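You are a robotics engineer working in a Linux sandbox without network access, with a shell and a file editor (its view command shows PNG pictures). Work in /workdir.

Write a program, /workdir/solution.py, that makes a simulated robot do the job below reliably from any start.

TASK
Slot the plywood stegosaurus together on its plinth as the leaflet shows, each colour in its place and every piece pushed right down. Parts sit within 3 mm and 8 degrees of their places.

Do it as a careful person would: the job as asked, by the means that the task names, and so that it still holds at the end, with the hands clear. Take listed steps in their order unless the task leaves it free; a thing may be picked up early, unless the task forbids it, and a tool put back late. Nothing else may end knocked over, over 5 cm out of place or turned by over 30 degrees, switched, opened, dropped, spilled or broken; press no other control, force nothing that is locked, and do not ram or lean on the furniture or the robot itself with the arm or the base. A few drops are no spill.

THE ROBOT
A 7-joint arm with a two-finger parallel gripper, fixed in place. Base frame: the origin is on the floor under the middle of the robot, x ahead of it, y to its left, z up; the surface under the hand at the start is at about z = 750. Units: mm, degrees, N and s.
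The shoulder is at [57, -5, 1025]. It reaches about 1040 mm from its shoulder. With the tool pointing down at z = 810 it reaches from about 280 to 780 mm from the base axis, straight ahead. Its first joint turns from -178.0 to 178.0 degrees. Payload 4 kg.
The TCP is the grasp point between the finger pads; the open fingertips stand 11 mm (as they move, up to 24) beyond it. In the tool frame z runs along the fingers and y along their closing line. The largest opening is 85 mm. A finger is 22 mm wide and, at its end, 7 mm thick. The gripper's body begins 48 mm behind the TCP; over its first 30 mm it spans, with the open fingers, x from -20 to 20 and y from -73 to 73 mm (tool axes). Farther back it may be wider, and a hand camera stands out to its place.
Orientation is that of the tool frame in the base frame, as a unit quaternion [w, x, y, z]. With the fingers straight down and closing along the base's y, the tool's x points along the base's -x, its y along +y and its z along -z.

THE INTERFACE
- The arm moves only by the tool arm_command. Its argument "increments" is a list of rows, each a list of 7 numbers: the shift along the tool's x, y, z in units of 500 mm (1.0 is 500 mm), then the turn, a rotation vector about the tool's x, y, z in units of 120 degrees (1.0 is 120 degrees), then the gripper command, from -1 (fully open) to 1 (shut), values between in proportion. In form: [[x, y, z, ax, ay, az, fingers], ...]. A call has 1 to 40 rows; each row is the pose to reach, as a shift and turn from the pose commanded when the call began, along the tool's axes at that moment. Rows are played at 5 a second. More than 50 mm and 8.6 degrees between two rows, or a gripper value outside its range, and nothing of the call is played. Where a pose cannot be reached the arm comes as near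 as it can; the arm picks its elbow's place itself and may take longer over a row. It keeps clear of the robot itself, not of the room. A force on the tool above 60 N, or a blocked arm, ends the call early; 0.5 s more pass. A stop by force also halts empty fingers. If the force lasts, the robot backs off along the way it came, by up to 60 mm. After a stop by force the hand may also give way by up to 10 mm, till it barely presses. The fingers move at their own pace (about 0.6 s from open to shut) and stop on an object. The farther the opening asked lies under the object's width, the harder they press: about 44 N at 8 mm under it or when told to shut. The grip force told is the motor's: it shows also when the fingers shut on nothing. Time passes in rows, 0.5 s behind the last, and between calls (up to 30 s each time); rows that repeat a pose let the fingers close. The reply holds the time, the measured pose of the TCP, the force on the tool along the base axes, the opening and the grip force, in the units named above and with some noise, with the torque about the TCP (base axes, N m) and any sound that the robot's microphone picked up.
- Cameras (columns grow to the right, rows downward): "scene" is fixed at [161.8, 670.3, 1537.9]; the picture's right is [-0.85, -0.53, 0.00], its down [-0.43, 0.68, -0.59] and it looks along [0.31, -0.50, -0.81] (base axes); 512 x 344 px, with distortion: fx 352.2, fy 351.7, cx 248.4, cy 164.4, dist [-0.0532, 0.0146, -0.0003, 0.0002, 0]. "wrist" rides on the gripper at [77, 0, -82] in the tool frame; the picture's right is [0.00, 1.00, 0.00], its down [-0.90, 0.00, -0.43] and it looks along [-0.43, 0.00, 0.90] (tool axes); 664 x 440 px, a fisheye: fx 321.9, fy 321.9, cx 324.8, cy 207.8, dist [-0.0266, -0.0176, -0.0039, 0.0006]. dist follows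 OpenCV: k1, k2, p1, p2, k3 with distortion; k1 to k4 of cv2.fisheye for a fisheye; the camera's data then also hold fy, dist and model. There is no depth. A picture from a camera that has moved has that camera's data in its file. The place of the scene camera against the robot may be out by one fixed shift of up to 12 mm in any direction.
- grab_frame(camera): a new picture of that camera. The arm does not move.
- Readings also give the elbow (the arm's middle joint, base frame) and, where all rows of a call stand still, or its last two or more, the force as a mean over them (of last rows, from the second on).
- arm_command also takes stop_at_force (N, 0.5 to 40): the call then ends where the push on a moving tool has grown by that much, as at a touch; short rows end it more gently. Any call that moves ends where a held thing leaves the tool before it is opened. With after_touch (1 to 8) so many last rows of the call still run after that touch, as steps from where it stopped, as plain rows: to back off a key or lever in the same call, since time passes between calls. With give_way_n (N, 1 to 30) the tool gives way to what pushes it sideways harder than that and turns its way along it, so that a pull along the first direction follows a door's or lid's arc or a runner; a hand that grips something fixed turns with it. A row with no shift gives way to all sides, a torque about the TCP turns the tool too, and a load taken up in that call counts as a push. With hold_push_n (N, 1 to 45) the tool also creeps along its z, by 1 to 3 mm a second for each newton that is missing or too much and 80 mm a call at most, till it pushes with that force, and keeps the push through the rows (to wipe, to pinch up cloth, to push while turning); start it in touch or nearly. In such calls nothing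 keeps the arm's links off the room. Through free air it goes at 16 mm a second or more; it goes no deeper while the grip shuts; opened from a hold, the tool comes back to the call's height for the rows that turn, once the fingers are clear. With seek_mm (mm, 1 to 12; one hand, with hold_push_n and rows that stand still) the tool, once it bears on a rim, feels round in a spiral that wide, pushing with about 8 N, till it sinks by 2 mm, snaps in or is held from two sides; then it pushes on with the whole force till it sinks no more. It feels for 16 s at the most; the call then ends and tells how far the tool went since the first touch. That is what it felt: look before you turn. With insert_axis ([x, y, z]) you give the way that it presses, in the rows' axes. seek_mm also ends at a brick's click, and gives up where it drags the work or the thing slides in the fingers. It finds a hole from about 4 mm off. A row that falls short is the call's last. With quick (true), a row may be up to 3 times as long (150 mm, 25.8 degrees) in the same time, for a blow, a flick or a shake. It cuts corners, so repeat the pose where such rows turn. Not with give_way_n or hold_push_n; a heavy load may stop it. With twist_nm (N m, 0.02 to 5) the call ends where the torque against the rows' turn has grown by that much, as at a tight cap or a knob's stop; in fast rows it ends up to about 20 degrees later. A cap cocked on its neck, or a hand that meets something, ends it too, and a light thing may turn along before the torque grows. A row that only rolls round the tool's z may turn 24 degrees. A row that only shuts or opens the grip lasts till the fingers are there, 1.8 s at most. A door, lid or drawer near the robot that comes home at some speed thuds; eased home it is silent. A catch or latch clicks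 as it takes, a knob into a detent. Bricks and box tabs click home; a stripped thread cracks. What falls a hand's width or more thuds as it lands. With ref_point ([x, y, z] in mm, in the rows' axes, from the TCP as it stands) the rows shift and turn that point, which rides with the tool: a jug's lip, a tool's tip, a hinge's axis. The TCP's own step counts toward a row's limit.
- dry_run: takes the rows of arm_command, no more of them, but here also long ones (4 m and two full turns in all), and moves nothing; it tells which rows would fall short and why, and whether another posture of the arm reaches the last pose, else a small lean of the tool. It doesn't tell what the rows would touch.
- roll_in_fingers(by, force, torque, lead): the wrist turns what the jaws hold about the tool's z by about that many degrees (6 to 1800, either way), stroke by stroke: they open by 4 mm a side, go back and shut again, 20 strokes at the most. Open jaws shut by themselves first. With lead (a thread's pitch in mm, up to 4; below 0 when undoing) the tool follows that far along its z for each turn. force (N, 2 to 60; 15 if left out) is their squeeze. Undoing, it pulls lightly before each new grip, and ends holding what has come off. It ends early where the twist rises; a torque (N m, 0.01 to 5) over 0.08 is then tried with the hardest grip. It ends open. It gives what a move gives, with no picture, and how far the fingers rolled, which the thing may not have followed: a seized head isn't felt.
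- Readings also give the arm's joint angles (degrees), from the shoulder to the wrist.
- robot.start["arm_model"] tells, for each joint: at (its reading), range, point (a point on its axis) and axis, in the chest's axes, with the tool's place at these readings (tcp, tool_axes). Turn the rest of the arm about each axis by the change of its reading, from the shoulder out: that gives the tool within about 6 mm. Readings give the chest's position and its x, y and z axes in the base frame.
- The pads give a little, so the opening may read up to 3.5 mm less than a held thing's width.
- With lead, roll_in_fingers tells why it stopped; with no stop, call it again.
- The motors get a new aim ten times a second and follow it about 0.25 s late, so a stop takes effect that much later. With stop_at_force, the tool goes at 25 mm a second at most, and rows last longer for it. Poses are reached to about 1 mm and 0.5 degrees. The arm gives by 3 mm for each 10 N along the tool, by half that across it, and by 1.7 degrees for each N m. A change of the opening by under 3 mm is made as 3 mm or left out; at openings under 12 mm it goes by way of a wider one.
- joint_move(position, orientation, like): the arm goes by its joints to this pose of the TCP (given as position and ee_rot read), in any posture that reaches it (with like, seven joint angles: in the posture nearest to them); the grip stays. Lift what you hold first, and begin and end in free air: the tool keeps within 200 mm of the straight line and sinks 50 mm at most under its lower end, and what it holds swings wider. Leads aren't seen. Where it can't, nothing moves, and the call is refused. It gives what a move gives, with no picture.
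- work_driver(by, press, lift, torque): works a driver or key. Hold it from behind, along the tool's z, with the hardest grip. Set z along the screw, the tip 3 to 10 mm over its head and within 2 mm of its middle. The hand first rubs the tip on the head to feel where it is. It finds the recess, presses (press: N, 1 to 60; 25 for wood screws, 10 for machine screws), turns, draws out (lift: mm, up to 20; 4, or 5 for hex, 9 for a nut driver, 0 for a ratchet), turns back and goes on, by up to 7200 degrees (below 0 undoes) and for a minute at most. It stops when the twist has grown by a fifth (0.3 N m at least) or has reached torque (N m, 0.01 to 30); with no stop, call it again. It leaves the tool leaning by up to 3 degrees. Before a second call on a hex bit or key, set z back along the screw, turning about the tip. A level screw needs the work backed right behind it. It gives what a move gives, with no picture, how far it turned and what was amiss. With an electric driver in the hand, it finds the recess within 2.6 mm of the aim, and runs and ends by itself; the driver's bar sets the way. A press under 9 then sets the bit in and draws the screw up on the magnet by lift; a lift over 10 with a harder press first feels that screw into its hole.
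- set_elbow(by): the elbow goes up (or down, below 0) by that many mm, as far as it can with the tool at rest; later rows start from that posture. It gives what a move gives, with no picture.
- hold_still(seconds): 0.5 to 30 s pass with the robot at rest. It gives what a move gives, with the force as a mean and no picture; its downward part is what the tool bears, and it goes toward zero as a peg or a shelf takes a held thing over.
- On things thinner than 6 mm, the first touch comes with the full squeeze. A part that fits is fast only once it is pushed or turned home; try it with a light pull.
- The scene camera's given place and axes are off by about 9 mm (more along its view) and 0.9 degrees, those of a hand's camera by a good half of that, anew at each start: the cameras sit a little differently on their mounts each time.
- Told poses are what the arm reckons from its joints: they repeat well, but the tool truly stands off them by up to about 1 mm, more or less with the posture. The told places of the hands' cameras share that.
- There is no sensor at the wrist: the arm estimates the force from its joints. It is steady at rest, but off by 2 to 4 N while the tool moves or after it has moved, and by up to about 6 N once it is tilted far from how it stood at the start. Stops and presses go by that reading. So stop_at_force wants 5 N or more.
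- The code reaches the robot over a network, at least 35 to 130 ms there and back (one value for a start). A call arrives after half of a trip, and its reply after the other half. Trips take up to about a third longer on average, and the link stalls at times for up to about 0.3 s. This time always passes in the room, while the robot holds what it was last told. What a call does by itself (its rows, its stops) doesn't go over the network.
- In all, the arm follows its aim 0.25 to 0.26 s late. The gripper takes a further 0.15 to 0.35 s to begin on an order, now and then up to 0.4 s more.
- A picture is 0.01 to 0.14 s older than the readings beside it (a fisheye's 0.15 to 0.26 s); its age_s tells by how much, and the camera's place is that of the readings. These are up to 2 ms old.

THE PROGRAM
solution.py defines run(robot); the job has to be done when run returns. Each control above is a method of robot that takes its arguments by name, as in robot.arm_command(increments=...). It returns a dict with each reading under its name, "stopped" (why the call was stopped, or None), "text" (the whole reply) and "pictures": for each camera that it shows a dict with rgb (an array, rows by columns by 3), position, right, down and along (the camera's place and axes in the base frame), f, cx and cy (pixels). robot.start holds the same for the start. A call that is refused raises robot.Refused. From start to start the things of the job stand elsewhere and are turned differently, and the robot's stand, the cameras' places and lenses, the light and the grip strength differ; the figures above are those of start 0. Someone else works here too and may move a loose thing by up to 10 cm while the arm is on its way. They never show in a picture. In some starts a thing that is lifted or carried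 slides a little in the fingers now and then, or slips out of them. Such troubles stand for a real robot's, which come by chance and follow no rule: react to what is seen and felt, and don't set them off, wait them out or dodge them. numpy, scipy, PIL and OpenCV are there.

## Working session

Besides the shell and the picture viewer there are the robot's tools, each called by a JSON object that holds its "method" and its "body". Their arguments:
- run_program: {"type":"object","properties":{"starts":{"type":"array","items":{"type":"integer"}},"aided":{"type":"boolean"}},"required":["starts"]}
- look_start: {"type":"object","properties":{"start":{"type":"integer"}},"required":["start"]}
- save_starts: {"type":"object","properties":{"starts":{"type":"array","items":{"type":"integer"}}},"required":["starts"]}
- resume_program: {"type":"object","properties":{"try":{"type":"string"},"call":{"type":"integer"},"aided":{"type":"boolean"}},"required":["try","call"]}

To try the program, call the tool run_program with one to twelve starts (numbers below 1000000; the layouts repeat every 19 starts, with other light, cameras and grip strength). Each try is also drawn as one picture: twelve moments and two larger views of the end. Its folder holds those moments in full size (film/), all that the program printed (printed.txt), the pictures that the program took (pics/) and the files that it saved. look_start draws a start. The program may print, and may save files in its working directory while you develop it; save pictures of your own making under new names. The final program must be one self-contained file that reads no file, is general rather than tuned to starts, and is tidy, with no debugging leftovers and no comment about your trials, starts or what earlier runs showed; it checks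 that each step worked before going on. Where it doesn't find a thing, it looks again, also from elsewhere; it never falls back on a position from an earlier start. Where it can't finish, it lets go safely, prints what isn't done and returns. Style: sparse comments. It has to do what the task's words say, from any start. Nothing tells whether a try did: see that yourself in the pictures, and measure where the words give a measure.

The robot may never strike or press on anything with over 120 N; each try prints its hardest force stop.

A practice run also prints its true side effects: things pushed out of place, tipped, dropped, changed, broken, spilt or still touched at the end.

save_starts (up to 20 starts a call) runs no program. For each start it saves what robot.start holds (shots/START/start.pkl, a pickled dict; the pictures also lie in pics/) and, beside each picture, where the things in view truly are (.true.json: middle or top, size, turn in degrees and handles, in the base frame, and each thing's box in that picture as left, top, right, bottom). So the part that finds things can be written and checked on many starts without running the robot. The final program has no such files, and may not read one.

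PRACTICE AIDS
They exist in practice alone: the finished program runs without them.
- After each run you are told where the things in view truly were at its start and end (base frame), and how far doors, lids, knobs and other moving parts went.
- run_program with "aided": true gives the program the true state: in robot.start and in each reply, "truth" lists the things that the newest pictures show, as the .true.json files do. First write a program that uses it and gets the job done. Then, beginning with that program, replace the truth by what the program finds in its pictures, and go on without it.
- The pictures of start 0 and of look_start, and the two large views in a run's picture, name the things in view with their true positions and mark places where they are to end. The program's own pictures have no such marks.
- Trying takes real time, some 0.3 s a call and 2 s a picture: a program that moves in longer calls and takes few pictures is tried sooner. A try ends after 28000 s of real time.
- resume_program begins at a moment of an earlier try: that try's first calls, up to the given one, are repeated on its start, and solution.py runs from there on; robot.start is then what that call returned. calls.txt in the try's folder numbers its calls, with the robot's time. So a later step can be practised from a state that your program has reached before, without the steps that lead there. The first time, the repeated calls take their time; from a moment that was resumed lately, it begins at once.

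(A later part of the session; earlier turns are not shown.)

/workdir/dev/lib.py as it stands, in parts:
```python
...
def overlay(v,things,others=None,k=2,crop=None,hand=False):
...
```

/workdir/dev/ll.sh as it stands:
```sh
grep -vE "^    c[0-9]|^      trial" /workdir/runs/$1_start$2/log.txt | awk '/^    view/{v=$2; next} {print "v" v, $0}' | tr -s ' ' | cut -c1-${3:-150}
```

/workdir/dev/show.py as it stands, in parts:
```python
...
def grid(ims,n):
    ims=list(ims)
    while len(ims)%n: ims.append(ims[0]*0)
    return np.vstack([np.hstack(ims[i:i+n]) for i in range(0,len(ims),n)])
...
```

{"method": "run_program", "body": {"starts": [4,0,2,5,9,11,12,13], "aided": true}}

```text
start 4: the program ran to its end; ended at 1406 s after 835 calls; force stops 0; side effects: none; picture: runs/013_start4/film.png
truly, at the start (base frame, mm): leg piece middle [530.0, 435.0, 795.0], turned 0.0 degrees; leg piece middle [530.0, 490.0, 795.0], turned 0.0 degrees; dinosaur body middle [675.0, 242.0, 785.0], turned -90.0 degrees; rib piece middle [530.0, 0.0, 787.0], turned 0.0 degrees; rib piece middle [630.0, 55.0, 791.0], turned 0.0 degrees; rib piece middle [530.0, -55.0, 791.0], turned 0.0 degrees; rib piece middle [530.0, 55.0, 787.0], turned 0.0 degrees; back plate middle [530.0, 545.0, 780.0], turned 0.0 degrees; back plate middle [630.0, 460.0, 785.0], turned -90.0 degrees; back plate middle [630.0, -20.0, 785.0], turned -90.0 degrees; back plate middle [630.0, 540.0, 780.0], turned -90.0 degrees; dinosaur head middle [727.0, 195.0, 757.0], turned 71.0 degrees; tail piece middle [525.0, 110.0, 786.0], turned 0.0 degrees; dinosaur plinth middle [570.0, 245.0, 768.0], turned -90.0 degrees; dinosaur board middle [530.0, 245.0, 760.0], turned -90.0 degrees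; dinosaur leaflet middle [874.0, 270.0, 883.0], turned -89.0 degrees
truly, at the end (base frame, mm): leg piece middle [570.0, 205.0, 801.0], turned 0.0 degrees; leg piece middle [570.0, 285.0, 801.0], turned 0.0 degrees; dinosaur body middle [570.0, 233.0, 835.0], turned -90.0 degrees; rib piece middle [570.0, 306.0, 855.0], turned 0.0 degrees; rib piece middle [570.0, 266.0, 859.0], turned 0.0 degrees; rib piece middle [570.0, 226.0, 859.0], turned 0.0 degrees; rib piece middle [570.0, 186.0, 855.0], turned 0.0 degrees; back plate middle [570.0, 186.0, 884.0], turned 90.0 degrees; back plate middle [570.0, 266.0, 897.0], turned -90.0 degrees; back plate middle [570.0, 226.0, 897.0], turned -90.0 degrees; back plate middle [570.0, 306.0, 884.0], turned -90.0 degrees; dinosaur head middle [570.0, 391.0, 845.0], turned -90.0 degrees; tail piece middle [569.0, 115.0, 850.0], turned 0.0 degrees; dinosaur board middle [530.0, 245.0, 760.0], turned -90.0 degrees; dinosaur plinth middle [570.0, 245.0, 768.0], turned -90.0 degrees
front blue plate: dropped for practice
back blue plate: dropped for practice
head: dropped for practice
not done: []

start 0: the program ran to its end; ended at 802 s after 433 calls; force stops 0; side effects: none; picture: runs/013_start0/film.png
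truly, at the start (base frame, mm): leg piece middle [480.0, 435.0, 795.0], turned 0.0 degrees; leg piece middle [480.0, 490.0, 795.0], turned 0.0 degrees; dinosaur body middle [625.0, 242.0, 785.0], turned -90.0 degrees; rib piece middle [480.0, 0.0, 787.0], turned 0.0 degrees; rib piece middle [580.0, 55.0, 791.0], turned 0.0 degrees; rib piece middle [480.0, -55.0, 791.0], turned 0.0 degrees; rib piece middle [480.0, 55.0, 787.0], turned 0.0 degrees; back plate middle [480.0, 545.0, 780.0], turned 0.0 degrees; back plate middle [580.0, 460.0, 785.0], turned -90.0 degrees; back plate middle [580.0, -20.0, 785.0], turned -90.0 degrees; back plate middle [580.0, 540.0, 780.0], turned -90.0 degrees; dinosaur head middle [385.0, 537.0, 772.0], turned -29.0 degrees; tail piece middle [475.0, 110.0, 786.0], turned 0.0 degrees; dinosaur plinth middle [520.0, 245.0, 768.0], turned -90.0 degrees; dinosaur board middle [480.0, 245.0, 760.0], turned -90.0 degrees; dinosaur leaflet middle [802.0, 199.0, 883.0], turned -93.0 degrees
truly, at the end (base frame, mm): leg piece middle [520.0, 205.0, 801.0], turned 0.0 degrees; leg piece middle [520.0, 285.0, 801.0], turned 0.0 degrees; dinosaur body middle [520.0, 232.0, 835.0], turned -90.0 degrees; rib piece middle [521.0, 305.0, 855.0], turned 0.0 degrees; rib piece middle [588.0, 229.0, 788.0], turned 173.0 degrees; rib piece middle [480.0, -55.0, 791.0], turned 0.0 degrees; rib piece middle [480.0, 55.0, 787.0], turned 0.0 degrees; back plate middle [480.0, 545.0, 780.0], turned 0.0 degrees; back plate middle [580.0, 460.0, 785.0], turned -90.0 degrees; back plate middle [580.0, -20.0, 785.0], turned -90.0 degrees; back plate middle [580.0, 540.0, 780.0], turned -90.0 degrees; dinosaur head middle [385.0, 537.0, 772.0], turned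 -29.0 degrees; tail piece middle [475.0, 110.0, 786.0], turned 0.0 degrees; dinosaur leaflet middle [802.0, 199.0, 883.0], turned -93.0 degrees; dinosaur plinth middle [520.0, 245.0, 768.0], turned -90.0 degrees; dinosaur board middle [480.0, 245.0, 760.0], turned -90.0 degrees
yellow rib: dropped for practice
orange rib: dropped for practice
orange rib: can't get hold of the orange rib
orange rib: can't get hold of the orange rib
orange rib: can't get hold of the orange rib
orange rib: can't get hold of the orange rib
orange rib: can't get hold of the orange rib
stopping: gave up on the orange rib
not done: ['orange rib', 'red rib', 'purple rib', 'front pink plate', 'front blue plate', 'back blue plate', 'back pink plate', 'tail', 'head']

start 2: the program ran to its end; ended at 1438 s after 812 calls; force stops 0; side effects: none; picture: runs/013_start2/film.png
truly, at the start (base frame, mm): leg piece middle [580.0, 385.0, 795.0], turned 0.0 degrees; leg piece middle [580.0, 440.0, 795.0], turned 0.0 degrees; dinosaur body middle [725.0, 192.0, 785.0], turned -90.0 degrees; rib piece middle [580.0, -50.0, 787.0], turned 0.0 degrees; rib piece middle [680.0, 5.0, 791.0], turned 0.0 degrees; rib piece middle [580.0, -105.0, 791.0], turned 0.0 degrees; rib piece middle [580.0, 5.0, 787.0], turned 0.0 degrees; back plate middle [580.0, 495.0, 780.0], turned 0.0 degrees; back plate middle [680.0, 410.0, 785.0], turned -90.0 degrees; back plate middle [680.0, -70.0, 785.0], turned -90.0 degrees; back plate middle [680.0, 490.0, 780.0], turned -90.0 degrees; dinosaur head middle [488.0, 445.0, 772.0], turned -66.0 degrees; tail piece middle [575.0, 60.0, 786.0], turned 0.0 degrees
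truly, at the end (base frame, mm): leg piece middle [620.0, 155.0, 801.0], turned -180.0 degrees; leg piece middle [620.0, 235.0, 801.0], turned 0.0 degrees; dinosaur body middle [620.0, 182.0, 835.0], turned -90.0 degrees; rib piece middle [620.0, 255.0, 855.0], turned 0.0 degrees; rib piece middle [620.0, 215.0, 859.0], turned 0.0 degrees; rib piece middle [620.0, 175.0, 859.0], turned 0.0 degrees; rib piece middle [620.0, 135.0, 855.0], turned 180.0 degrees; back plate middle [620.0, 135.0, 884.0], turned 90.0 degrees; back plate middle [621.0, 215.0, 897.0], turned -90.0 degrees; back plate middle [621.0, 175.0, 897.0], turned -90.0 degrees; back plate middle [621.0, 255.0, 884.0], turned -90.0 degrees; dinosaur head middle [620.0, 341.0, 844.0], turned -90.0 degrees; tail piece middle [620.0, 64.0, 850.0], turned 0.0 degrees; dinosaur board middle [580.0, 195.0, 760.0], turned -90.0 degrees; dinosaur plinth middle [620.0, 195.0, 768.0], turned -90.0 degrees; dinosaur leaflet middle [902.0, 138.0, 883.0], turned -80.0 degrees
back legs: dropped for practice
back legs: no clear way
yellow rib: dropped for practice
yellow rib: no clear way
orange rib: stopped on the way: stopped in row 5: the held thing left the tool; the commanded pose is now the measured one
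purple rib: dropped for practice
not done: []

start 5: the program ran to its end; ended at 1373 s after 805 calls; force stops 0; side effects: none; picture: runs/013_start5/film.png
truly, at the start (base frame, mm): leg piece middle [530.0, 435.0, 795.0], turned 0.0 degrees; leg piece middle [530.0, 490.0, 795.0], turned 0.0 degrees; dinosaur body middle [675.0, 242.0, 785.0], turned -90.0 degrees; rib piece middle [530.0, 0.0, 787.0], turned 0.0 degrees; rib piece middle [630.0, 55.0, 791.0], turned 0.0 degrees; rib piece middle [530.0, -55.0, 791.0], turned 0.0 degrees; rib piece middle [530.0, 55.0, 787.0], turned 0.0 degrees; back plate middle [530.0, 545.0, 780.0], turned 0.0 degrees; back plate middle [630.0, 460.0, 785.0], turned -90.0 degrees; back plate middle [630.0, -20.0, 785.0], turned -90.0 degrees; back plate middle [630.0, 540.0, 780.0], turned -90.0 degrees; dinosaur head middle [443.0, 103.0, 772.0], turned -77.0 degrees; tail piece middle [525.0, 110.0, 786.0], turned 0.0 degrees
truly, at the end (base frame, mm): leg piece middle [570.0, 205.0, 801.0], turned 0.0 degrees; leg piece middle [570.0, 285.0, 801.0], turned 0.0 degrees; dinosaur body middle [570.0, 232.0, 835.0], turned -90.0 degrees; rib piece middle [570.0, 305.0, 855.0], turned 1.0 degrees; rib piece middle [570.0, 265.0, 859.0], turned 0.0 degrees; rib piece middle [570.0, 225.0, 859.0], turned 0.0 degrees; rib piece middle [570.0, 185.0, 855.0], turned 0.0 degrees; back plate middle [570.0, 185.0, 884.0], turned 90.0 degrees; back plate middle [570.0, 265.0, 897.0], turned 90.0 degrees; back plate middle [570.0, 226.0, 897.0], turned -90.0 degrees; back plate middle [570.0, 305.0, 884.0], turned -90.0 degrees; dinosaur head middle [570.0, 391.0, 844.0], turned -90.0 degrees; tail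 piece middle [570.0, 114.0, 850.0], turned 0.0 degrees; dinosaur board middle [530.0, 245.0, 760.0], turned -90.0 degrees; dinosaur plinth middle [570.0, 245.0, 768.0], turned -90.0 degrees; dinosaur leaflet middle [861.0, 301.0, 883.0], turned -97.0 degrees
red rib: dropped for practice
front blue plate: dropped for practice
head: dropped for practice
not done: []

start 9: the program ran to its end; ended at 689 s after 404 calls; force stops 0; side effects: none; picture: runs/013_start9/film.png
truly, at the start (base frame, mm): leg piece middle [530.0, 435.0, 795.0], turned 0.0 degrees; leg piece middle [530.0, 490.0, 795.0], turned 0.0 degrees; dinosaur body middle [675.0, 242.0, 785.0], turned -90.0 degrees; rib piece middle [530.0, 0.0, 787.0], turned 0.0 degrees; rib piece middle [630.0, 55.0, 791.0], turned 0.0 degrees; rib piece middle [530.0, -55.0, 791.0], turned 0.0 degrees; rib piece middle [530.0, 55.0, 787.0], turned 0.0 degrees; back plate middle [530.0, 545.0, 780.0], turned 0.0 degrees; back plate middle [630.0, 460.0, 785.0], turned -90.0 degrees; back plate middle [630.0, -20.0, 785.0], turned -90.0 degrees; back plate middle [630.0, 540.0, 780.0], turned -90.0 degrees; dinosaur head middle [475.0, 151.0, 772.0], turned 85.0 degrees; tail piece middle [525.0, 110.0, 786.0], turned 0.0 degrees; dinosaur plinth middle [570.0, 245.0, 768.0], turned -90.0 degrees; dinosaur board middle [530.0, 245.0, 760.0], turned -90.0 degrees; dinosaur leaflet middle [849.0, 257.0, 883.0], turned -98.0 degrees
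truly, at the end (base frame, mm): leg piece middle [571.0, 204.0, 801.0], turned 0.0 degrees; leg piece middle [571.0, 285.0, 801.0], turned 0.0 degrees; dinosaur body middle [571.0, 231.0, 835.0], turned -90.0 degrees; rib piece middle [621.0, 98.0, 762.0], turned 138.0 degrees; rib piece middle [630.0, 55.0, 791.0], turned 0.0 degrees; rib piece middle [530.0, -55.0, 791.0], turned 0.0 degrees; rib piece middle [530.0, 55.0, 787.0], turned 0.0 degrees; back plate middle [530.0, 545.0, 780.0], turned 0.0 degrees; back plate middle [630.0, 460.0, 785.0], turned -90.0 degrees; back plate middle [630.0, -20.0, 785.0], turned -90.0 degrees; back plate middle [630.0, 540.0, 780.0], turned -90.0 degrees; dinosaur head middle [475.0, 151.0, 772.0], turned 85.0 degrees; tail piece middle [525.0, 110.0, 786.0], turned 0.0 degrees; dinosaur board middle [530.0, 245.0, 760.0], turned -90.0 degrees; dinosaur plinth middle [570.0, 244.0, 768.0], turned -90.0 degrees; dinosaur leaflet middle [849.0, 257.0, 883.0], turned -98.0 degrees
yellow rib: dropped for practice
yellow rib: no clear way
yellow rib: can't get hold of the yellow rib
yellow rib: nothing in the fingers
yellow rib: can't get hold of the yellow rib
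yellow rib: can't get hold of the yellow rib
stopping: gave up on the yellow rib
not done: ['yellow rib', 'orange rib', 'red rib', 'purple rib', 'front pink plate', 'front blue plate', 'back blue plate', 'back pink plate', 'tail', 'head']

start 11: the program ran to its end; ended at 1070 s after 626 calls; force stops 0; side effects: none; picture: runs/013_start11/film.png
truly, at the start (base frame, mm): leg piece middle [580.0, 335.0, 795.0], turned 0.0 degrees; leg piece middle [580.0, 390.0, 795.0], turned 0.0 degrees; dinosaur body middle [725.0, 142.0, 785.0], turned -90.0 degrees; rib piece middle [580.0, -100.0, 787.0], turned 0.0 degrees; rib piece middle [680.0, -45.0, 791.0], turned 0.0 degrees; rib piece middle [580.0, -155.0, 791.0], turned 0.0 degrees; rib piece middle [580.0, -45.0, 787.0], turned 0.0 degrees; back plate middle [580.0, 445.0, 780.0], turned 0.0 degrees; back plate middle [680.0, 360.0, 785.0], turned -90.0 degrees; back plate middle [680.0, -120.0, 785.0], turned -90.0 degrees; back plate middle [680.0, 440.0, 780.0], turned -90.0 degrees; dinosaur head middle [573.0, 308.0, 772.0], turned 176.0 degrees; tail piece middle [575.0, 10.0, 786.0], turned 0.0 degrees
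truly, at the end (base frame, mm): leg piece middle [621.0, 105.0, 801.0], turned 0.0 degrees; leg piece middle [620.0, 185.0, 801.0], turned 0.0 degrees; dinosaur body middle [620.0, 132.0, 835.0], turned -90.0 degrees; rib piece middle [620.0, 205.0, 855.0], turned 1.0 degrees; rib piece middle [620.0, 165.0, 859.0], turned 0.0 degrees; rib piece middle [620.0, 125.0, 859.0], turned 0.0 degrees; rib piece middle [621.0, 85.0, 855.0], turned 0.0 degrees; back plate middle [580.0, 445.0, 780.0], turned 0.0 degrees; back plate middle [611.0, 256.0, 775.0], turned 43.0 degrees; back plate middle [680.0, -120.0, 785.0], turned -90.0 degrees; back plate middle [620.0, 205.0, 884.0], turned -89.0 degrees; dinosaur head middle [454.0, 254.0, 772.0], turned -30.0 degrees; tail piece middle [574.0, 9.0, 786.0], turned 0.0 degrees; dinosaur board middle [580.0, 145.0, 760.0], turned -90.0 degrees; dinosaur plinth middle [620.0, 145.0, 768.0], turned -90.0 degrees; dinosaur leaflet middle [909.0, 154.0, 883.0], turned -88.0 degrees
purple rib: dropped for practice
front blue plate: dropped for practice
front blue plate: can't get hold of the front blue plate
front blue plate: can't get hold of the front blue plate
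front blue plate: can't get hold of the front blue plate
front blue plate: can't get hold of the front blue plate
front blue plate: can't get hold of the front blue plate
stopping: gave up on the front blue plate
not done: ['front blue plate', 'back blue plate', 'back pink plate', 'tail', 'head']

start 12: the program ran to its end; ended at 713 s after 336 calls; force stops 0; side effects: none; picture: runs/013_start12/film.png
truly, at the start (base frame, mm): leg piece middle [530.0, 535.0, 795.0], turned 0.0 degrees; leg piece middle [530.0, 590.0, 795.0], turned 0.0 degrees; dinosaur body middle [675.0, 342.0, 785.0], turned -90.0 degrees; rib piece middle [530.0, 100.0, 787.0], turned 0.0 degrees; rib piece middle [630.0, 155.0, 791.0], turned 0.0 degrees; rib piece middle [530.0, 45.0, 791.0], turned 0.0 degrees; rib piece middle [530.0, 155.0, 787.0], turned 0.0 degrees; back plate middle [530.0, 645.0, 780.0], turned 0.0 degrees; back plate middle [630.0, 560.0, 785.0], turned -90.0 degrees; back plate middle [630.0, 80.0, 785.0], turned -90.0 degrees; back plate middle [630.0, 640.0, 780.0], turned -90.0 degrees; dinosaur head middle [426.0, 414.0, 772.0], turned 39.0 degrees; tail piece middle [525.0, 210.0, 786.0], turned 0.0 degrees; dinosaur board middle [530.0, 345.0, 760.0], turned -90.0 degrees; dinosaur plinth middle [570.0, 345.0, 768.0], turned -90.0 degrees
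truly, at the end (base frame, mm): leg piece middle [559.0, 523.0, 773.0], turned 1.0 degrees; leg piece middle [570.0, 385.0, 801.0], turned 0.0 degrees; dinosaur body middle [675.0, 342.0, 785.0], turned -90.0 degrees; rib piece middle [530.0, 100.0, 787.0], turned 0.0 degrees; rib piece middle [630.0, 155.0, 791.0], turned 0.0 degrees; rib piece middle [530.0, 45.0, 791.0], turned 0.0 degrees; rib piece middle [530.0, 155.0, 787.0], turned 0.0 degrees; back plate middle [530.0, 645.0, 780.0], turned 0.0 degrees; back plate middle [630.0, 560.0, 785.0], turned -90.0 degrees; back plate middle [630.0, 80.0, 785.0], turned -90.0 degrees; back plate middle [630.0, 640.0, 780.0], turned -90.0 degrees; dinosaur head middle [405.0, 400.0, 772.0], turned 180.0 degrees; tail piece middle [525.0, 210.0, 786.0], turned 0.0 degrees; dinosaur board middle [530.0, 345.0, 760.0], turned -90.0 degrees; dinosaur plinth middle [570.0, 345.0, 768.0], turned -90.0 degrees; dinosaur leaflet middle [877.0, 341.0, 883.0], turned -88.0 degrees
back legs: dropped for practice
back legs: can't get hold of the front legs
back legs: can't get hold of the front legs
back legs: can't get hold of the front legs
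back legs: can't get hold of the front legs
back legs: can't get hold of the front legs
stopping: gave up on the back legs
not done: ['back legs', 'body', 'yellow rib', 'orange rib', 'red rib', 'purple rib', 'front pink plate', 'front blue plate', 'back blue plate', 'back pink plate', 'tail', 'head']

start 13: the program ran to its end; ended at 1575 s after 905 calls; force stops 0; side effects: none; picture: runs/013_start13/film.png
truly, at the start (base frame, mm): leg piece middle [530.0, 335.0, 795.0], turned 0.0 degrees; leg piece middle [530.0, 390.0, 795.0], turned 0.0 degrees; dinosaur body middle [675.0, 142.0, 785.0], turned -90.0 degrees; rib piece middle [530.0, -100.0, 787.0], turned 0.0 degrees; rib piece middle [630.0, -45.0, 791.0], turned 0.0 degrees; rib piece middle [530.0, -155.0, 791.0], turned 0.0 degrees; rib piece middle [530.0, -45.0, 787.0], turned 0.0 degrees; back plate middle [530.0, 445.0, 780.0], turned 0.0 degrees; back plate middle [630.0, 360.0, 785.0], turned -90.0 degrees; back plate middle [630.0, -120.0, 785.0], turned -90.0 degrees; back plate middle [630.0, 440.0, 780.0], turned -90.0 degrees; dinosaur head middle [592.0, 310.0, 772.0], turned -179.0 degrees; tail piece middle [525.0, 10.0, 786.0], turned 0.0 degrees; dinosaur plinth middle [570.0, 145.0, 768.0], turned -90.0 degrees; dinosaur board middle [530.0, 145.0, 760.0], turned -90.0 degrees; dinosaur leaflet middle [848.0, 128.0, 883.0], turned -81.0 degrees
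truly, at the end (base frame, mm): leg piece middle [570.0, 105.0, 801.0], turned 0.0 degrees; leg piece middle [570.0, 185.0, 801.0], turned 0.0 degrees; dinosaur body middle [570.0, 132.0, 835.0], turned -90.0 degrees; rib piece middle [570.0, 206.0, 855.0], turned 0.0 degrees; rib piece middle [570.0, 166.0, 859.0], turned 0.0 degrees; back plate middle [571.0, 86.0, 884.0], turned 90.0 degrees; back plate middle [570.0, 206.0, 884.0], turned -90.0 degrees; dinosaur head middle [574.0, 353.0, 769.0], turned 132.0 degrees; tail piece middle [571.0, 14.0, 850.0], turned 0.0 degrees; dinosaur board middle [530.0, 145.0, 760.0], turned -90.0 degrees; dinosaur plinth middle [570.0, 145.0, 768.0], turned -90.0 degrees
front legs: dropped for practice
yellow rib: dropped for practice
red rib: dropped for practice
head: can't get hold of the head
head: can't get hold of the head
head: can't get hold of the head
head: can't get hold of the head
head: can't get hold of the head
stopping: gave up on the head
not done: ['head']
```

```bash
cd /workdir; cat > dev/tr.sh <<'EOF'
sh /workdir/dev/ll.sh $1 $2 | grep -E "DROP|TROUBLE|REGRASP|hunt|inspect|put down|skipped|STOP|AUDIT|tipped|left .*\((-|[0-9]\.|[1-9]|0, [^0]|0, 0\.)" | sed 's/array//g; s/([\[]/[/g; s/\])/]/g; s/-0\.\([], ]\)/0\1/g' | awk '{k=$2 $3 $4 $5 $6; if (c[k]++<2) print}' | cut -c1-${3:-125}
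EOF
for s in 0 9 11 12 13 2; do echo "== $s"; sh dev/tr.sh 013 $s; done
```

```text
== 0
v10 hunt purple rib 200 ([479.98, 54.83, 786.99], [ 0., 0, 1.])
v13 inspect purple rib ([479.75, 55.14, 787.19], [0., 0., 1.])
v16 inspect head ([385.44, 537.27, 771.89], [0, 0, 1.])
v36 DROP yellow rib 1 17 [480. 0.5 878.4]
v36 TROUBLE yellow rib dropped for practice
v40 hunt yellow rib 200 ([477.62, 0.78, 786.97], [ 0., 0, 1.])
v43 inspect yellow rib ([477.63, 0.64, 786.96], [0, 0., 1.])
v51 DROP orange rib 9 13 [547.5 202.2 941.1]
v51 TROUBLE orange rib dropped for practice
v55 hunt orange rib 200 ([588.47, 229.45, 788.13], [-0.89, 0.11, -0.44])
v58 inspect orange rib ([588.54, 229.29, 788.06], [ 0.89, -0.11, -0.44])
v58 TROUBLE orange rib can't get hold of the orange rib
v62 hunt orange rib 200 ([588.44, 229.35, 788.44], [-0.89, 0.11, -0.43])
v65 inspect orange rib ([588.41, 229.32, 787.99], [ 0.89, -0.12, -0.44])
v65 TROUBLE orange rib can't get hold of the orange rib
v69 hunt orange rib 200 ([588.38, 229.38, 788.33], [ 0.89, -0.11, -0.43])
v72 inspect orange rib ([588.64, 229.22, 788.42], [ 0.89, -0.11, -0.44])
v76 hunt orange rib 200 ([588.41, 229.4 , 788.37], [ 0.89, -0.11, -0.44])
v79 inspect orange rib ([588.28, 229.47, 787.89], [-0.89, 0.11, -0.44])
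v83 hunt orange rib 200 ([588.32, 229.47, 787.85], [-0.89, 0.11, -0.44])
v86 inspect orange rib ([588.41, 229.3 , 788.09], [ 0.89, -0.11, -0.44])
v90 hunt orange rib 200 ([588.31, 229.54, 788.28], [ 0.89, -0.11, -0.44])
v93 inspect orange rib ([588.47, 229.2 , 788.22], [-0.89, 0.11, -0.44])
v93 STOP gave up on the orange rib
== 9
v8 look skipped stopped on the way: out of reach
v8 look skipped stopped on the way: out of reach
v9 inspect head ([474.9 , 151.21, 771.7 ], [0, 0, 1.])
v22 left 10.2 (0, 0.45) [ 0.5 -1.2 0.9]
v24 left 10.5 (0, -0.45) [-0.5 -2.4 2. ]
v26 left 10.7 (0, 0.9) [ 1.1 0.5 -0.4]
v28 left 10.8 (0, -0.9) [ 2.6 -0.7 1.4]
v30 left 0.6 (1.5, 0) [ 1.5 -0.7 0.8]
v39 DROP yellow rib 9 16 [578.2 148.7 938.8]
v39 TROUBLE yellow rib dropped for practice
v43 hunt yellow rib 200 ([620.05, 100.33, 761.92], [0, 1., 0])
v46 inspect yellow rib ([620.32, 100.45, 761.61], [ 0., 1., 0])
v46 REGRASP yellow rib 10.8 width 46.0 to [405.06 492.71] [0. 1. 0.] lean [30. 29.86]
v48 TROUBLE yellow rib no clear way
v52 hunt yellow rib 200 ([619.74, 100.27, 761.85], [0, 1., 0])
v55 inspect yellow rib ([619.77, 100.09, 761.6 ], [0, 1., 0])
v55 TROUBLE yellow rib can't get hold of the yellow rib
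v59 hunt yellow rib 200 ([619.8 , 100.16, 761.65], [0, 1., 0])
v62 inspect yellow rib ([619.78, 100.06, 761.9 ], [ 0., 1., 0])
v62 REGRASP yellow rib 10.0 width 46.0 to [405.03 409.71] [0. 0. 1.] lean [-28. 62.05]
v63 TROUBLE yellow rib nothing in the fingers
v67 hunt yellow rib 200 ([621.16, 97.74, 761.7 ], [0, 1., 0])
v70 inspect yellow rib ([621.15, 97.94, 761.69], [ 0., 1., 0])
v70 TROUBLE yellow rib can't get hold of the yellow rib
v74 hunt yellow rib 200 ([621.16, 97.99, 761.79], [0, 1., 0])
v77 inspect yellow rib ([621.21, 98.06, 761.7 ], [ 0., 1., 0])
v81 hunt yellow rib 200 ([621.18, 98.03, 761.63], [0, 1., 0])
v84 inspect yellow rib ([621.24, 97.98, 761.68], [ 0., 1., 0])
v84 STOP gave up on the yellow rib
== 11
v9 inspect head ([573.13, 307.56, 771.68], [0., 0., 1.])
v9 REGRASP head 3.3 width 53.0 to [465.24 248.34] [0. 0. 1.] lean [-15. -14.94]
v11 put down [ 0.48 -0.04 -0.02 0.11 -0.06 0.13] [ 1.3 -0.8 5.4]
v14 inspect head ([454.43, 253.98, 772.02], [0, 0., 1.])
v21 left 1.2 (0, 0.45) [-0.4 0.5 1.7]
v54 DROP purple rib 1 11 [580.1 -46.5 877.8]
v54 TROUBLE purple rib dropped for practice
v58 hunt purple rib 200 ([583.44, -21.86, 773.33], [0. , 1. , 0.01])
v61 inspect purple rib ([583.23, -21.99, 773.29], [0 , 1. , 0.01])
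v61 REGRASP purple rib 6.1 width 47.3 to [ 469.27 -100.16] [0. 1. 0.] lean [-28. -27.68]
v63 put down [ 0.11 0.4 0.37 -0.2 0.03 0.26] [ 0.2 -1.7 1. ]
v66 inspect purple rib ([455.12, -75.67, 761.76], [0, 1., 0])
v66 REGRASP purple rib 8.4 width 46.0 to [455.27 -75.91] [0. 0. 1.] lean [-28. 62.09]
v68 put down [-0.07 -0.38 -0.21 -0.15 -0.07 0.16] [-0.7 -1.3 1.1]
v71 inspect purple rib ([454.65, -77.47, 786.66], [0, 0, 1.])
v85 DROP front blue plate 6 15 [667.7 334.4 971.5]
v85 TROUBLE front blue plate dropped for practice
v89 hunt front blue plate 200 ([611.81, 254.79, 775.06], [-0.85, 0.01, -0.53])
v92 inspect front blue plate ([611.87, 254.91, 774.89], [-0.85, 0. , -0.53])
v92 TROUBLE front blue plate can't get hold of the front blue plate
v96 hunt front blue plate 200 ([611.76, 254.98, 775.09], [ 0.84, 0 , -0.54])
v99 inspect front blue plate ([611.91, 254.75, 774.94], [ 0.84, -0.01, -0.54])
v99 TROUBLE front blue plate can't get hold of the front blue plate
v106 inspect front blue plate ([611.74, 254.94, 775.36], [ 0.85, 0 , -0.53])
v113 inspect front blue plate ([612.12, 254.83, 774.93], [-0.84, 0. , -0.55])
v120 inspect front blue plate ([611.8 , 254.71, 775.26], [-0.84, 0.01, -0.54])
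v127 inspect front blue plate ([611.98, 254.93, 775.21], [ 0.85, 0 , -0.52])
v127 STOP gave up on the front blue plate
== 12
v9 inspect head ([426.45, 413.62, 772.09], [ 0., 0, 1.])
v9 REGRASP head inf width 53.0 to [393.41 399.56] [0. 0. 1.] lean [0 0.08]
v11 put down [ 0.53 0.19 -0.14 -0.43 0.18 0.21] [ 0.9 -0.6 4.5]
v14 inspect head ([404.62, 399.11, 772.09], [0., 0., 1.])
v14 REGRASP head inf width 53.0 to [393.41 399.56] [0. 0. 1.] lean [ 0. -0.04]
v16 put down [-0.52 0.02 0.31 -0.08 -0.05 0.02] [-1.1 0.1 5.2]
v19 inspect head ([404.21, 399.31, 771.97], [0, 0., 1.])
v21 put down [ 0.2 0.18 -0.04 -0.28 0.1 0.16] [ 0. -0.7 4.4]
v24 inspect head ([404.61, 399.09, 771.88], [0, 0., 1.])
v32 DROP front legs 5 17 [546.8 494.3 930.2]
v32 TROUBLE back legs dropped for practice
v36 hunt front legs 200 ([558.83, 523.03, 772.46], [-0.37, -0.93, 0.01])
v39 inspect front legs ([558.62, 522.74, 772.33], [-0.37, -0.93, 0.02])
v39 TROUBLE back legs can't get hold of the front legs
v43 hunt front legs 200 ([558.84, 522.95, 772.26], [0.37, 0.93, 0.01])
v46 inspect front legs ([558.62, 522.85, 772.41], [-0.37, -0.93, 0.01])
v46 TROUBLE back legs can't get hold of the front legs
v50 hunt front legs 200 ([558.77, 522.96, 772.61], [-0.37, -0.93, 0.01])
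v53 inspect front legs ([558.79, 522.77, 772.28], [0.37, 0.93, 0.01])
v57 hunt front legs 200 ([558.79, 523.08, 772.36], [0.37, 0.93, 0.01])
v60 inspect front legs ([558.85, 522.75, 772.28], [0.37, 0.93, 0.01])
v64 hunt front legs 200 ([558.83, 522.91, 772.58], [-0.37, -0.93, 0.01])
v67 inspect front legs ([558.62, 522.79, 772.48], [-0.37, -0.93, 0.01])
v74 inspect front legs ([558.79, 522.73, 772.52], [0.37, 0.93, 0.01])
v74 STOP gave up on the back legs
== 13
v9 inspect head ([592.8 , 311.59, 771.16], [0, 0, 1.])
v11 DROP back legs 9 17 [569.3 251.1 927.4]
v11 TROUBLE front legs dropped for practice
v15 hunt back legs 200 ([574.92, 241.88, 794.55], [ 0., 0, 1.])
v18 inspect back legs ([574.8 , 241.92, 794.5 ], [ 0. , -0.01, 1. ])
v38 DROP yellow rib 13 18 [579.7 134.9 949.4]
v38 TROUBLE yellow rib dropped for practice
v42 hunt yellow rib 200 ([724.31, 85.19, 757.48], [ 0.05, -0.99, -0.14])
v45 inspect yellow rib ([723.38, 84.84, 757.46], [-0.03, 0.99, -0.17])
v45 REGRASP yellow rib 5.2 width 47.3 to [381.84 352.08] [0. 1. 0.] lean [30. 39.73]
v47 put down [ 0.47 -0.16 0.29 -0.54 0.13 0 ] [-1.4 0.3 7.6]
v50 inspect yellow rib ([405.5 , 366.5 , 761.04], [0, 1., 0])
v50 REGRASP yellow rib 7.6 width 46.0 to [406.09 366.08] [0. 0. 1.] lean [-28. 62.24]
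v52 put down [ 0.42 0.08 0.1 0.08 0.14 -0.01] [-1.1 -1.3 4.1]
v55 inspect yellow rib ([406.32, 367.16, 786.5 ], [0., 0., 1.])
v69 DROP red rib 7 15 [564. -58.9 929.2]
v69 TROUBLE red rib dropped for practice
v73 hunt red rib 200 None
v78 hunt red rib 420 None
v85 hunt red rib 520 ([586.25, -48.91, 789.52], [-0.95, -0.11, 0.3 ])
v87 look skipped stopped on the way: out of reach
v88 inspect red rib ([585.26, -49.37, 789.43], [-0.95, -0.11, 0.29])
v88 REGRASP red rib 7.0 width 6.0 to [ 406.47 -183.92] [0. 0. 1.] lean [-14.91 58.04]
v90 put down [ 0.11 0.3 -0.6 -0.1 0.43 -0.15] [-1.2 0.9 3.8]
v93 inspect red rib ([ 407.56, -182.65, 790.54], [0, 0., 1.])
v106 left -0.9 (1.5, 0) [-2.6 -0.2 3.6]
v149 hunt head 200 ([574.95, 354.61, 768.98], [-0.42, 0 , -0.91])
v152 inspect head ([575.2 , 354.17, 768.63], [-0.42, 0 , -0.91])
v152 TROUBLE head can't get hold of the head
v156 hunt head 200 ([575.42, 354.21, 768.53], [-0.42, 0 , -0.91])
v159 inspect head ([575.29, 354.36, 768.88], [-0.42, 0 , -0.91])
v159 TROUBLE head can't get hold of the head
v163 hunt head 200 ([575.43, 354.26, 768.94], [-0.42, 0 , -0.91])
v166 inspect head ([575.07, 354.38, 768.88], [-0.42, 0 , -0.91])
v170 hunt head 200 ([575.43, 354.25, 768.88], [-0.42, 0 , -0.91])
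v173 inspect head ([575.02, 354.34, 769.03], [-0.42, 0 , -0.91])
v177 hunt head 200 ([575.44, 354.23, 769. ], [-0.42, 0 , -0.91])
v180 inspect head ([575. , 354.33, 768.86], [-0.42, 0 , -0.91])
v184 hunt head 200 ([575.42, 354.29, 768.83], [-0.42, 0 , -0.91])
v187 inspect head ([575.24, 354.32, 768.98], [-0.42, 0 , -0.91])
v187 STOP gave up on the head
== 2
v9 inspect head ([459.75, 385.68, 771.48], [0, 0, 1.])
v17 DROP front legs 6 17 [604.3 314.4 926.8]
v17 TROUBLE back legs dropped for practice
v21 hunt front legs 200 ([606.96, 283.94, 777.18], [-0.03, 0.9 , 0.43])
v24 inspect front legs ([606.9 , 283.89, 776.85], [-0.01, 0.9 , 0.43])
v24 REGRASP front legs 6.6 width 59.0 to [455.66 249.2 ] [0. 0. 1.] lean [ 0. 64.19]
v26 TROUBLE back legs no clear way
v26 put down [ 0.38 0.26 -0.24 -0.12 0.41 -0.08] [-1.6 0.8 5. ]
v30 hunt front legs 200 ([455.61, 247.95, 794.7 ], [0, 0., 1.])
v33 inspect front legs ([455.74, 247.5 , 794.96], [ 0., 0, 1.])
v47 DROP yellow rib 13 18 [628.4 184.4 950.2]
v47 TROUBLE yellow rib dropped for practice
v51 hunt yellow rib 200 ([772.66, 127.27, 757.86], [-0.1 , 0.99, -0.14])
v54 inspect yellow rib ([772.78, 127.49, 757.51], [ 0.1 , -0.98, -0.15])
v54 REGRASP yellow rib 4.2 width 46.0 to [431.3 180.2] [ 0. -1. 0.] lean [14.93 23.52]
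v56 put down [ 0.24 0.55 0.25 0.05 -0.02 0.25] [-1.5 -0.8 5.8]
v59 inspect yellow rib ([455.73, 194.34, 762.06], [ 0., 1., 0])
v59 REGRASP yellow rib 9.1 width 47.3 to [455.55 194.2 ] [0. 0. 1.] lean [-28. 58.54]
v61 TROUBLE yellow rib no clear way
v61 put down [ 1.5 0.56 -1.19 0 0.14 0.04] [-2.9 -0.8 2.1]
v65 hunt yellow rib 200 ([454.04, 248.17, 786.79], [ 0., 0, 1.])
v68 inspect yellow rib ([454.29, 247.87, 786.71], [0, 0, 1.])
v76 TROUBLE orange rib stopped on the way: stopped in row 5: the held thing left the tool; the commanded pose is now the meas
v80 hunt orange rib 200 ([676.8 , 43.47, 791.04], [0, 0, 1.])
v83 inspect orange rib ([676.57, 43.94, 791.03], [ 0., 0, 1.])
v97 DROP purple rib 7 11 [605. 67.5 936.4]
v97 TROUBLE purple rib dropped for practice
v101 hunt purple rib 200 ([613.93, -2.37, 771.1 ], [-0.08, 0.95, -0.3 ])
v104 inspect purple rib ([613.62, -2.27, 770.74], [-0.07, 0.95, -0.31])
v104 REGRASP purple rib 5.3 width 56.0 to [455.11 2.2 ] [0. 1. 0.] lean [0 4.45]
v106 put down [-0.33 0.06 0.02 0.21 -0.14 -0.13] [1.1 0.2 1.6]
v109 inspect purple rib ([455.3 , -24.7 , 762.08], [ 0., 1., 0])
v109 REGRASP purple rib 8.3 width 46.0 to [455.11 -25.8 ] [0. 0. 1.] lean [-28. 62.]
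v111 put down [ 0.5 -0.21 -0.15 0.07 -0.12 0.03] [0.7 1. 2.6]
v114 inspect purple rib ([454.64, -26.27, 786.51], [0., 0., 1.])
v155 left 1.4 tipped (0, 0) [-3.6 1.2 2. ]
v157 left 1.1 (1.5, 0) [-2. -1.7 0.8]
```

```bash
cd /workdir; python -c "
from dev.lib import *
ims=[]
for r,ns in (('013_start0',[56,58]),('013_start9',[45,63]),('013_start11',[90,92]),('013_start12',[37,39]),('013_start13',[150,152])):
  for n in ns:
    v=V(r,n); th=TH(v); im=overlay(v,[t for t in th if t.colour],th,k=1).copy(); cv2.putText(im,r[4:]+' '+str(n),(8,24),0,.8,(0,255,255),2); ims.append(cv2.resize(im,None,fx=.75,fy=.75,interpolation=cv2.INTER_AREA))
cv2.imwrite('v/a.png',grid(ims,4))
"; sh dev/ll.sh 013 13 | awk '/SEAT head/,/hunt head/' | cut -c1-120 | head -14; grep -h -B4 "look skipped" runs/013_start9/log.txt runs/013_start13/log.txt | grep -B1 "look skipped" | cut -c1-330;  grep -B6 "held thing left" runs/013_start2/log.txt | cut -c1-100 | head -8
```

```text
v137 SEAT head cost 5.7 lean 10
v138 pick head [-0.83 -0.44 -0. 0. -0.12 -0.29] agree 0.97
v139 grip [ 0.35 0.13 0.03 -0.05 -0.14 -0.02]
v140 sight slid -0.5 mate [-1.06 -0.35 -0.63 0.17 -0.01 0.3 ] 0.80
v141 sight slid -0.5 mate [-1.15 -0.28 -0.02 0.38 0.04 0.29] 0.83
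v142 sight slid -1.0 mate [-0.38 0.39 -0.06 -0.3 0.08 -0.22] 0.73
v142 left 1.2 (0, 0) [-1.2 4.6 0. ]
v143 sits head 0.12 [-0.12 2.99 -1.76 -2.64 -0.83 -1.37]
v144 sits head 0.15 [-0.06 -2.74 -1.58 2.08 -1.02 1.38]
v145 sits head 0.17 [-0.44 0.07 -0.01 -0.44 -0.33 2.22]
v149 hunt head 200 (array([574.95, 354.61, 768.98]), array([-0.42, -0. , -0.91]))
    c33 [ 587.5  146.9 1014. ] [ 1.  -0.1  1.8] 85.2 85.8 [  -3.8 -134.3] ['out of reach, approached as far as the arm can: row 6 (row 6: joint 6 at its end (1 is at the shoulder); short by 20.0 mm and 0.0 degrees)']
  look skipped stopped on the way: out of reach
    c34 [ 586.1  146.7 1018.1] [0.9 1.5 1.7] 85.2 86.5 [  -3.7 -134.3] ['out of reach, approached as far as the arm can: row 1 (row 1: joint 6 at its end (1 is at the shoulder); short by 11.0 mm and 0.0 degrees)']
  look skipped stopped on the way: out of reach
    c35 [ 585.1  146.4 1022. ] [0.6 0.8 1. ] 85.2 87.3 [  -3.6 -134.4] ['out of reach, approached as far as the arm can: row 1 (row 1: joint 6 at its end (1 is at the shoulder); short by 11.0 mm and 0.0 degrees)']
  look skipped stopped on the way: out of reach
--
    c238 [596.4  98.2 994.8] [ 0.2  0.3 -0.9] 58.8 389.0 [  27.1 -138.1] ['out of reach, approached as far as the arm can: row 5 (row 5: joint 6 at its end (1 is at the shoulder); short by 15.0 mm and 1.0 degrees)']
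  look skipped stopped on the way: out of reach
    c239 [594.2  97.5 999.7] [-0.1  0.4 -1.5] 58.8 389.8 [  24.5 -138.5] ['out of reach, approached as far as the arm can: row 1 (row 1: joint 6 at its end (1 is at the shoulder); short by 24.0 mm and 0.0 degrees)']
  look skipped stopped on the way: out of reach
    c240 [ 594.    97.5 1005.6] [ 0.2  1.3 -0.4] 58.8 390.5 [  24.6 -138.5] ['out of reach, approached as far as the arm can: row 1 (row 1: joint 6 at its end (1 is at the shoulder); short by 25.0 mm and 0.0 degrees)']
  look skipped stopped on the way: out of reach
    c241 [ 593.2   97.1 1009.6] [-0.8  1.1 -0.7] 58.8 391.3 [  24.7 -138.3] ['out of reach, approached as far as the arm can: row 1 (row 1: joint 6 at its end (1 is at the shoulder); short by 11.0 mm and 0.0 degrees)']
  look skipped stopped on the way: out of reach
    c242 [ 593.1   96.9 1013.7] [-1.1  0.5 -1. ] 58.8 392.0 [  24.7 -138.4] ['out of reach, approached as far as the arm can: row 1 (row 1: joint 6 at its end (1 is at the shoulder); short by 10.0 mm and 0.0 degrees)']
  look skipped stopped on the way: out of reach
    c243 [ 592.1   96.9 1018.6] [-0.5 -0.3 -0.6] 58.8 392.8 [  24.8 -138.4] ['out of reach, approached as far as the arm can: row 1 (row 1: joint 6 at its end (1 is at the shoulder); short by 10.0 mm and 0.0 degrees)']
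  look skipped stopped on the way: out of reach
    c244 [ 592.    96.  1023.9] [-0.9 -0.8 -1.3] 58.8 393.6 [  24.7 -138.2] ['out of reach, approached as far as the arm can: row 1 (row 1: joint 6 at its end (1 is at the shoulder); short by 10.0 mm and 0.0 degrees)']
  look skipped stopped on the way: out of reach
--
    c425 [ 619.    -4.6 1004.1] [-0.6  0.9 -1.3] 84.9 739.4 [  8.3 149.7] ['out of reach, approached as far as the arm can: row 6 (row 6: joint 6 at its end (1 is at the shoulder); short by 6.0 mm and 0.0 degrees)']
  look skipped stopped on the way: out of reach
    c385 [679.9   3.4 821.2] [-1.2 -1.4 -0.3] 19.2 722.4 [-8.3 -5.7] 
    c386 [679.9   3.7 821.3] [-1.2 -0.3 -0.9] 6.0 724.2 [-8.4 -5.6] 
    view 76 c387 cpu 40.6
  grip [ 0.14 -0.41 -0.    0.19  0.06 -0.03]
    c388 [680.3   3.4 847.7] [-3.2  0.4 -0.6] 6.0 726.0 [-8.4 -5.4] 
    c389 [680.3   3.2 937.3] [-1.   1.1 -0.2] 6.0 728.0 [-8.5 -4.6] 
    c390 [661.  106.9 939.8] [-2.2  0.   1.4] 0.0 729.4 [ -9.7 -14.8] ['heard: thud', 'stopped in ro
TROUBLE orange rib stopped on the way: stopped in row 5: the held thing left the tool; the commanded
```

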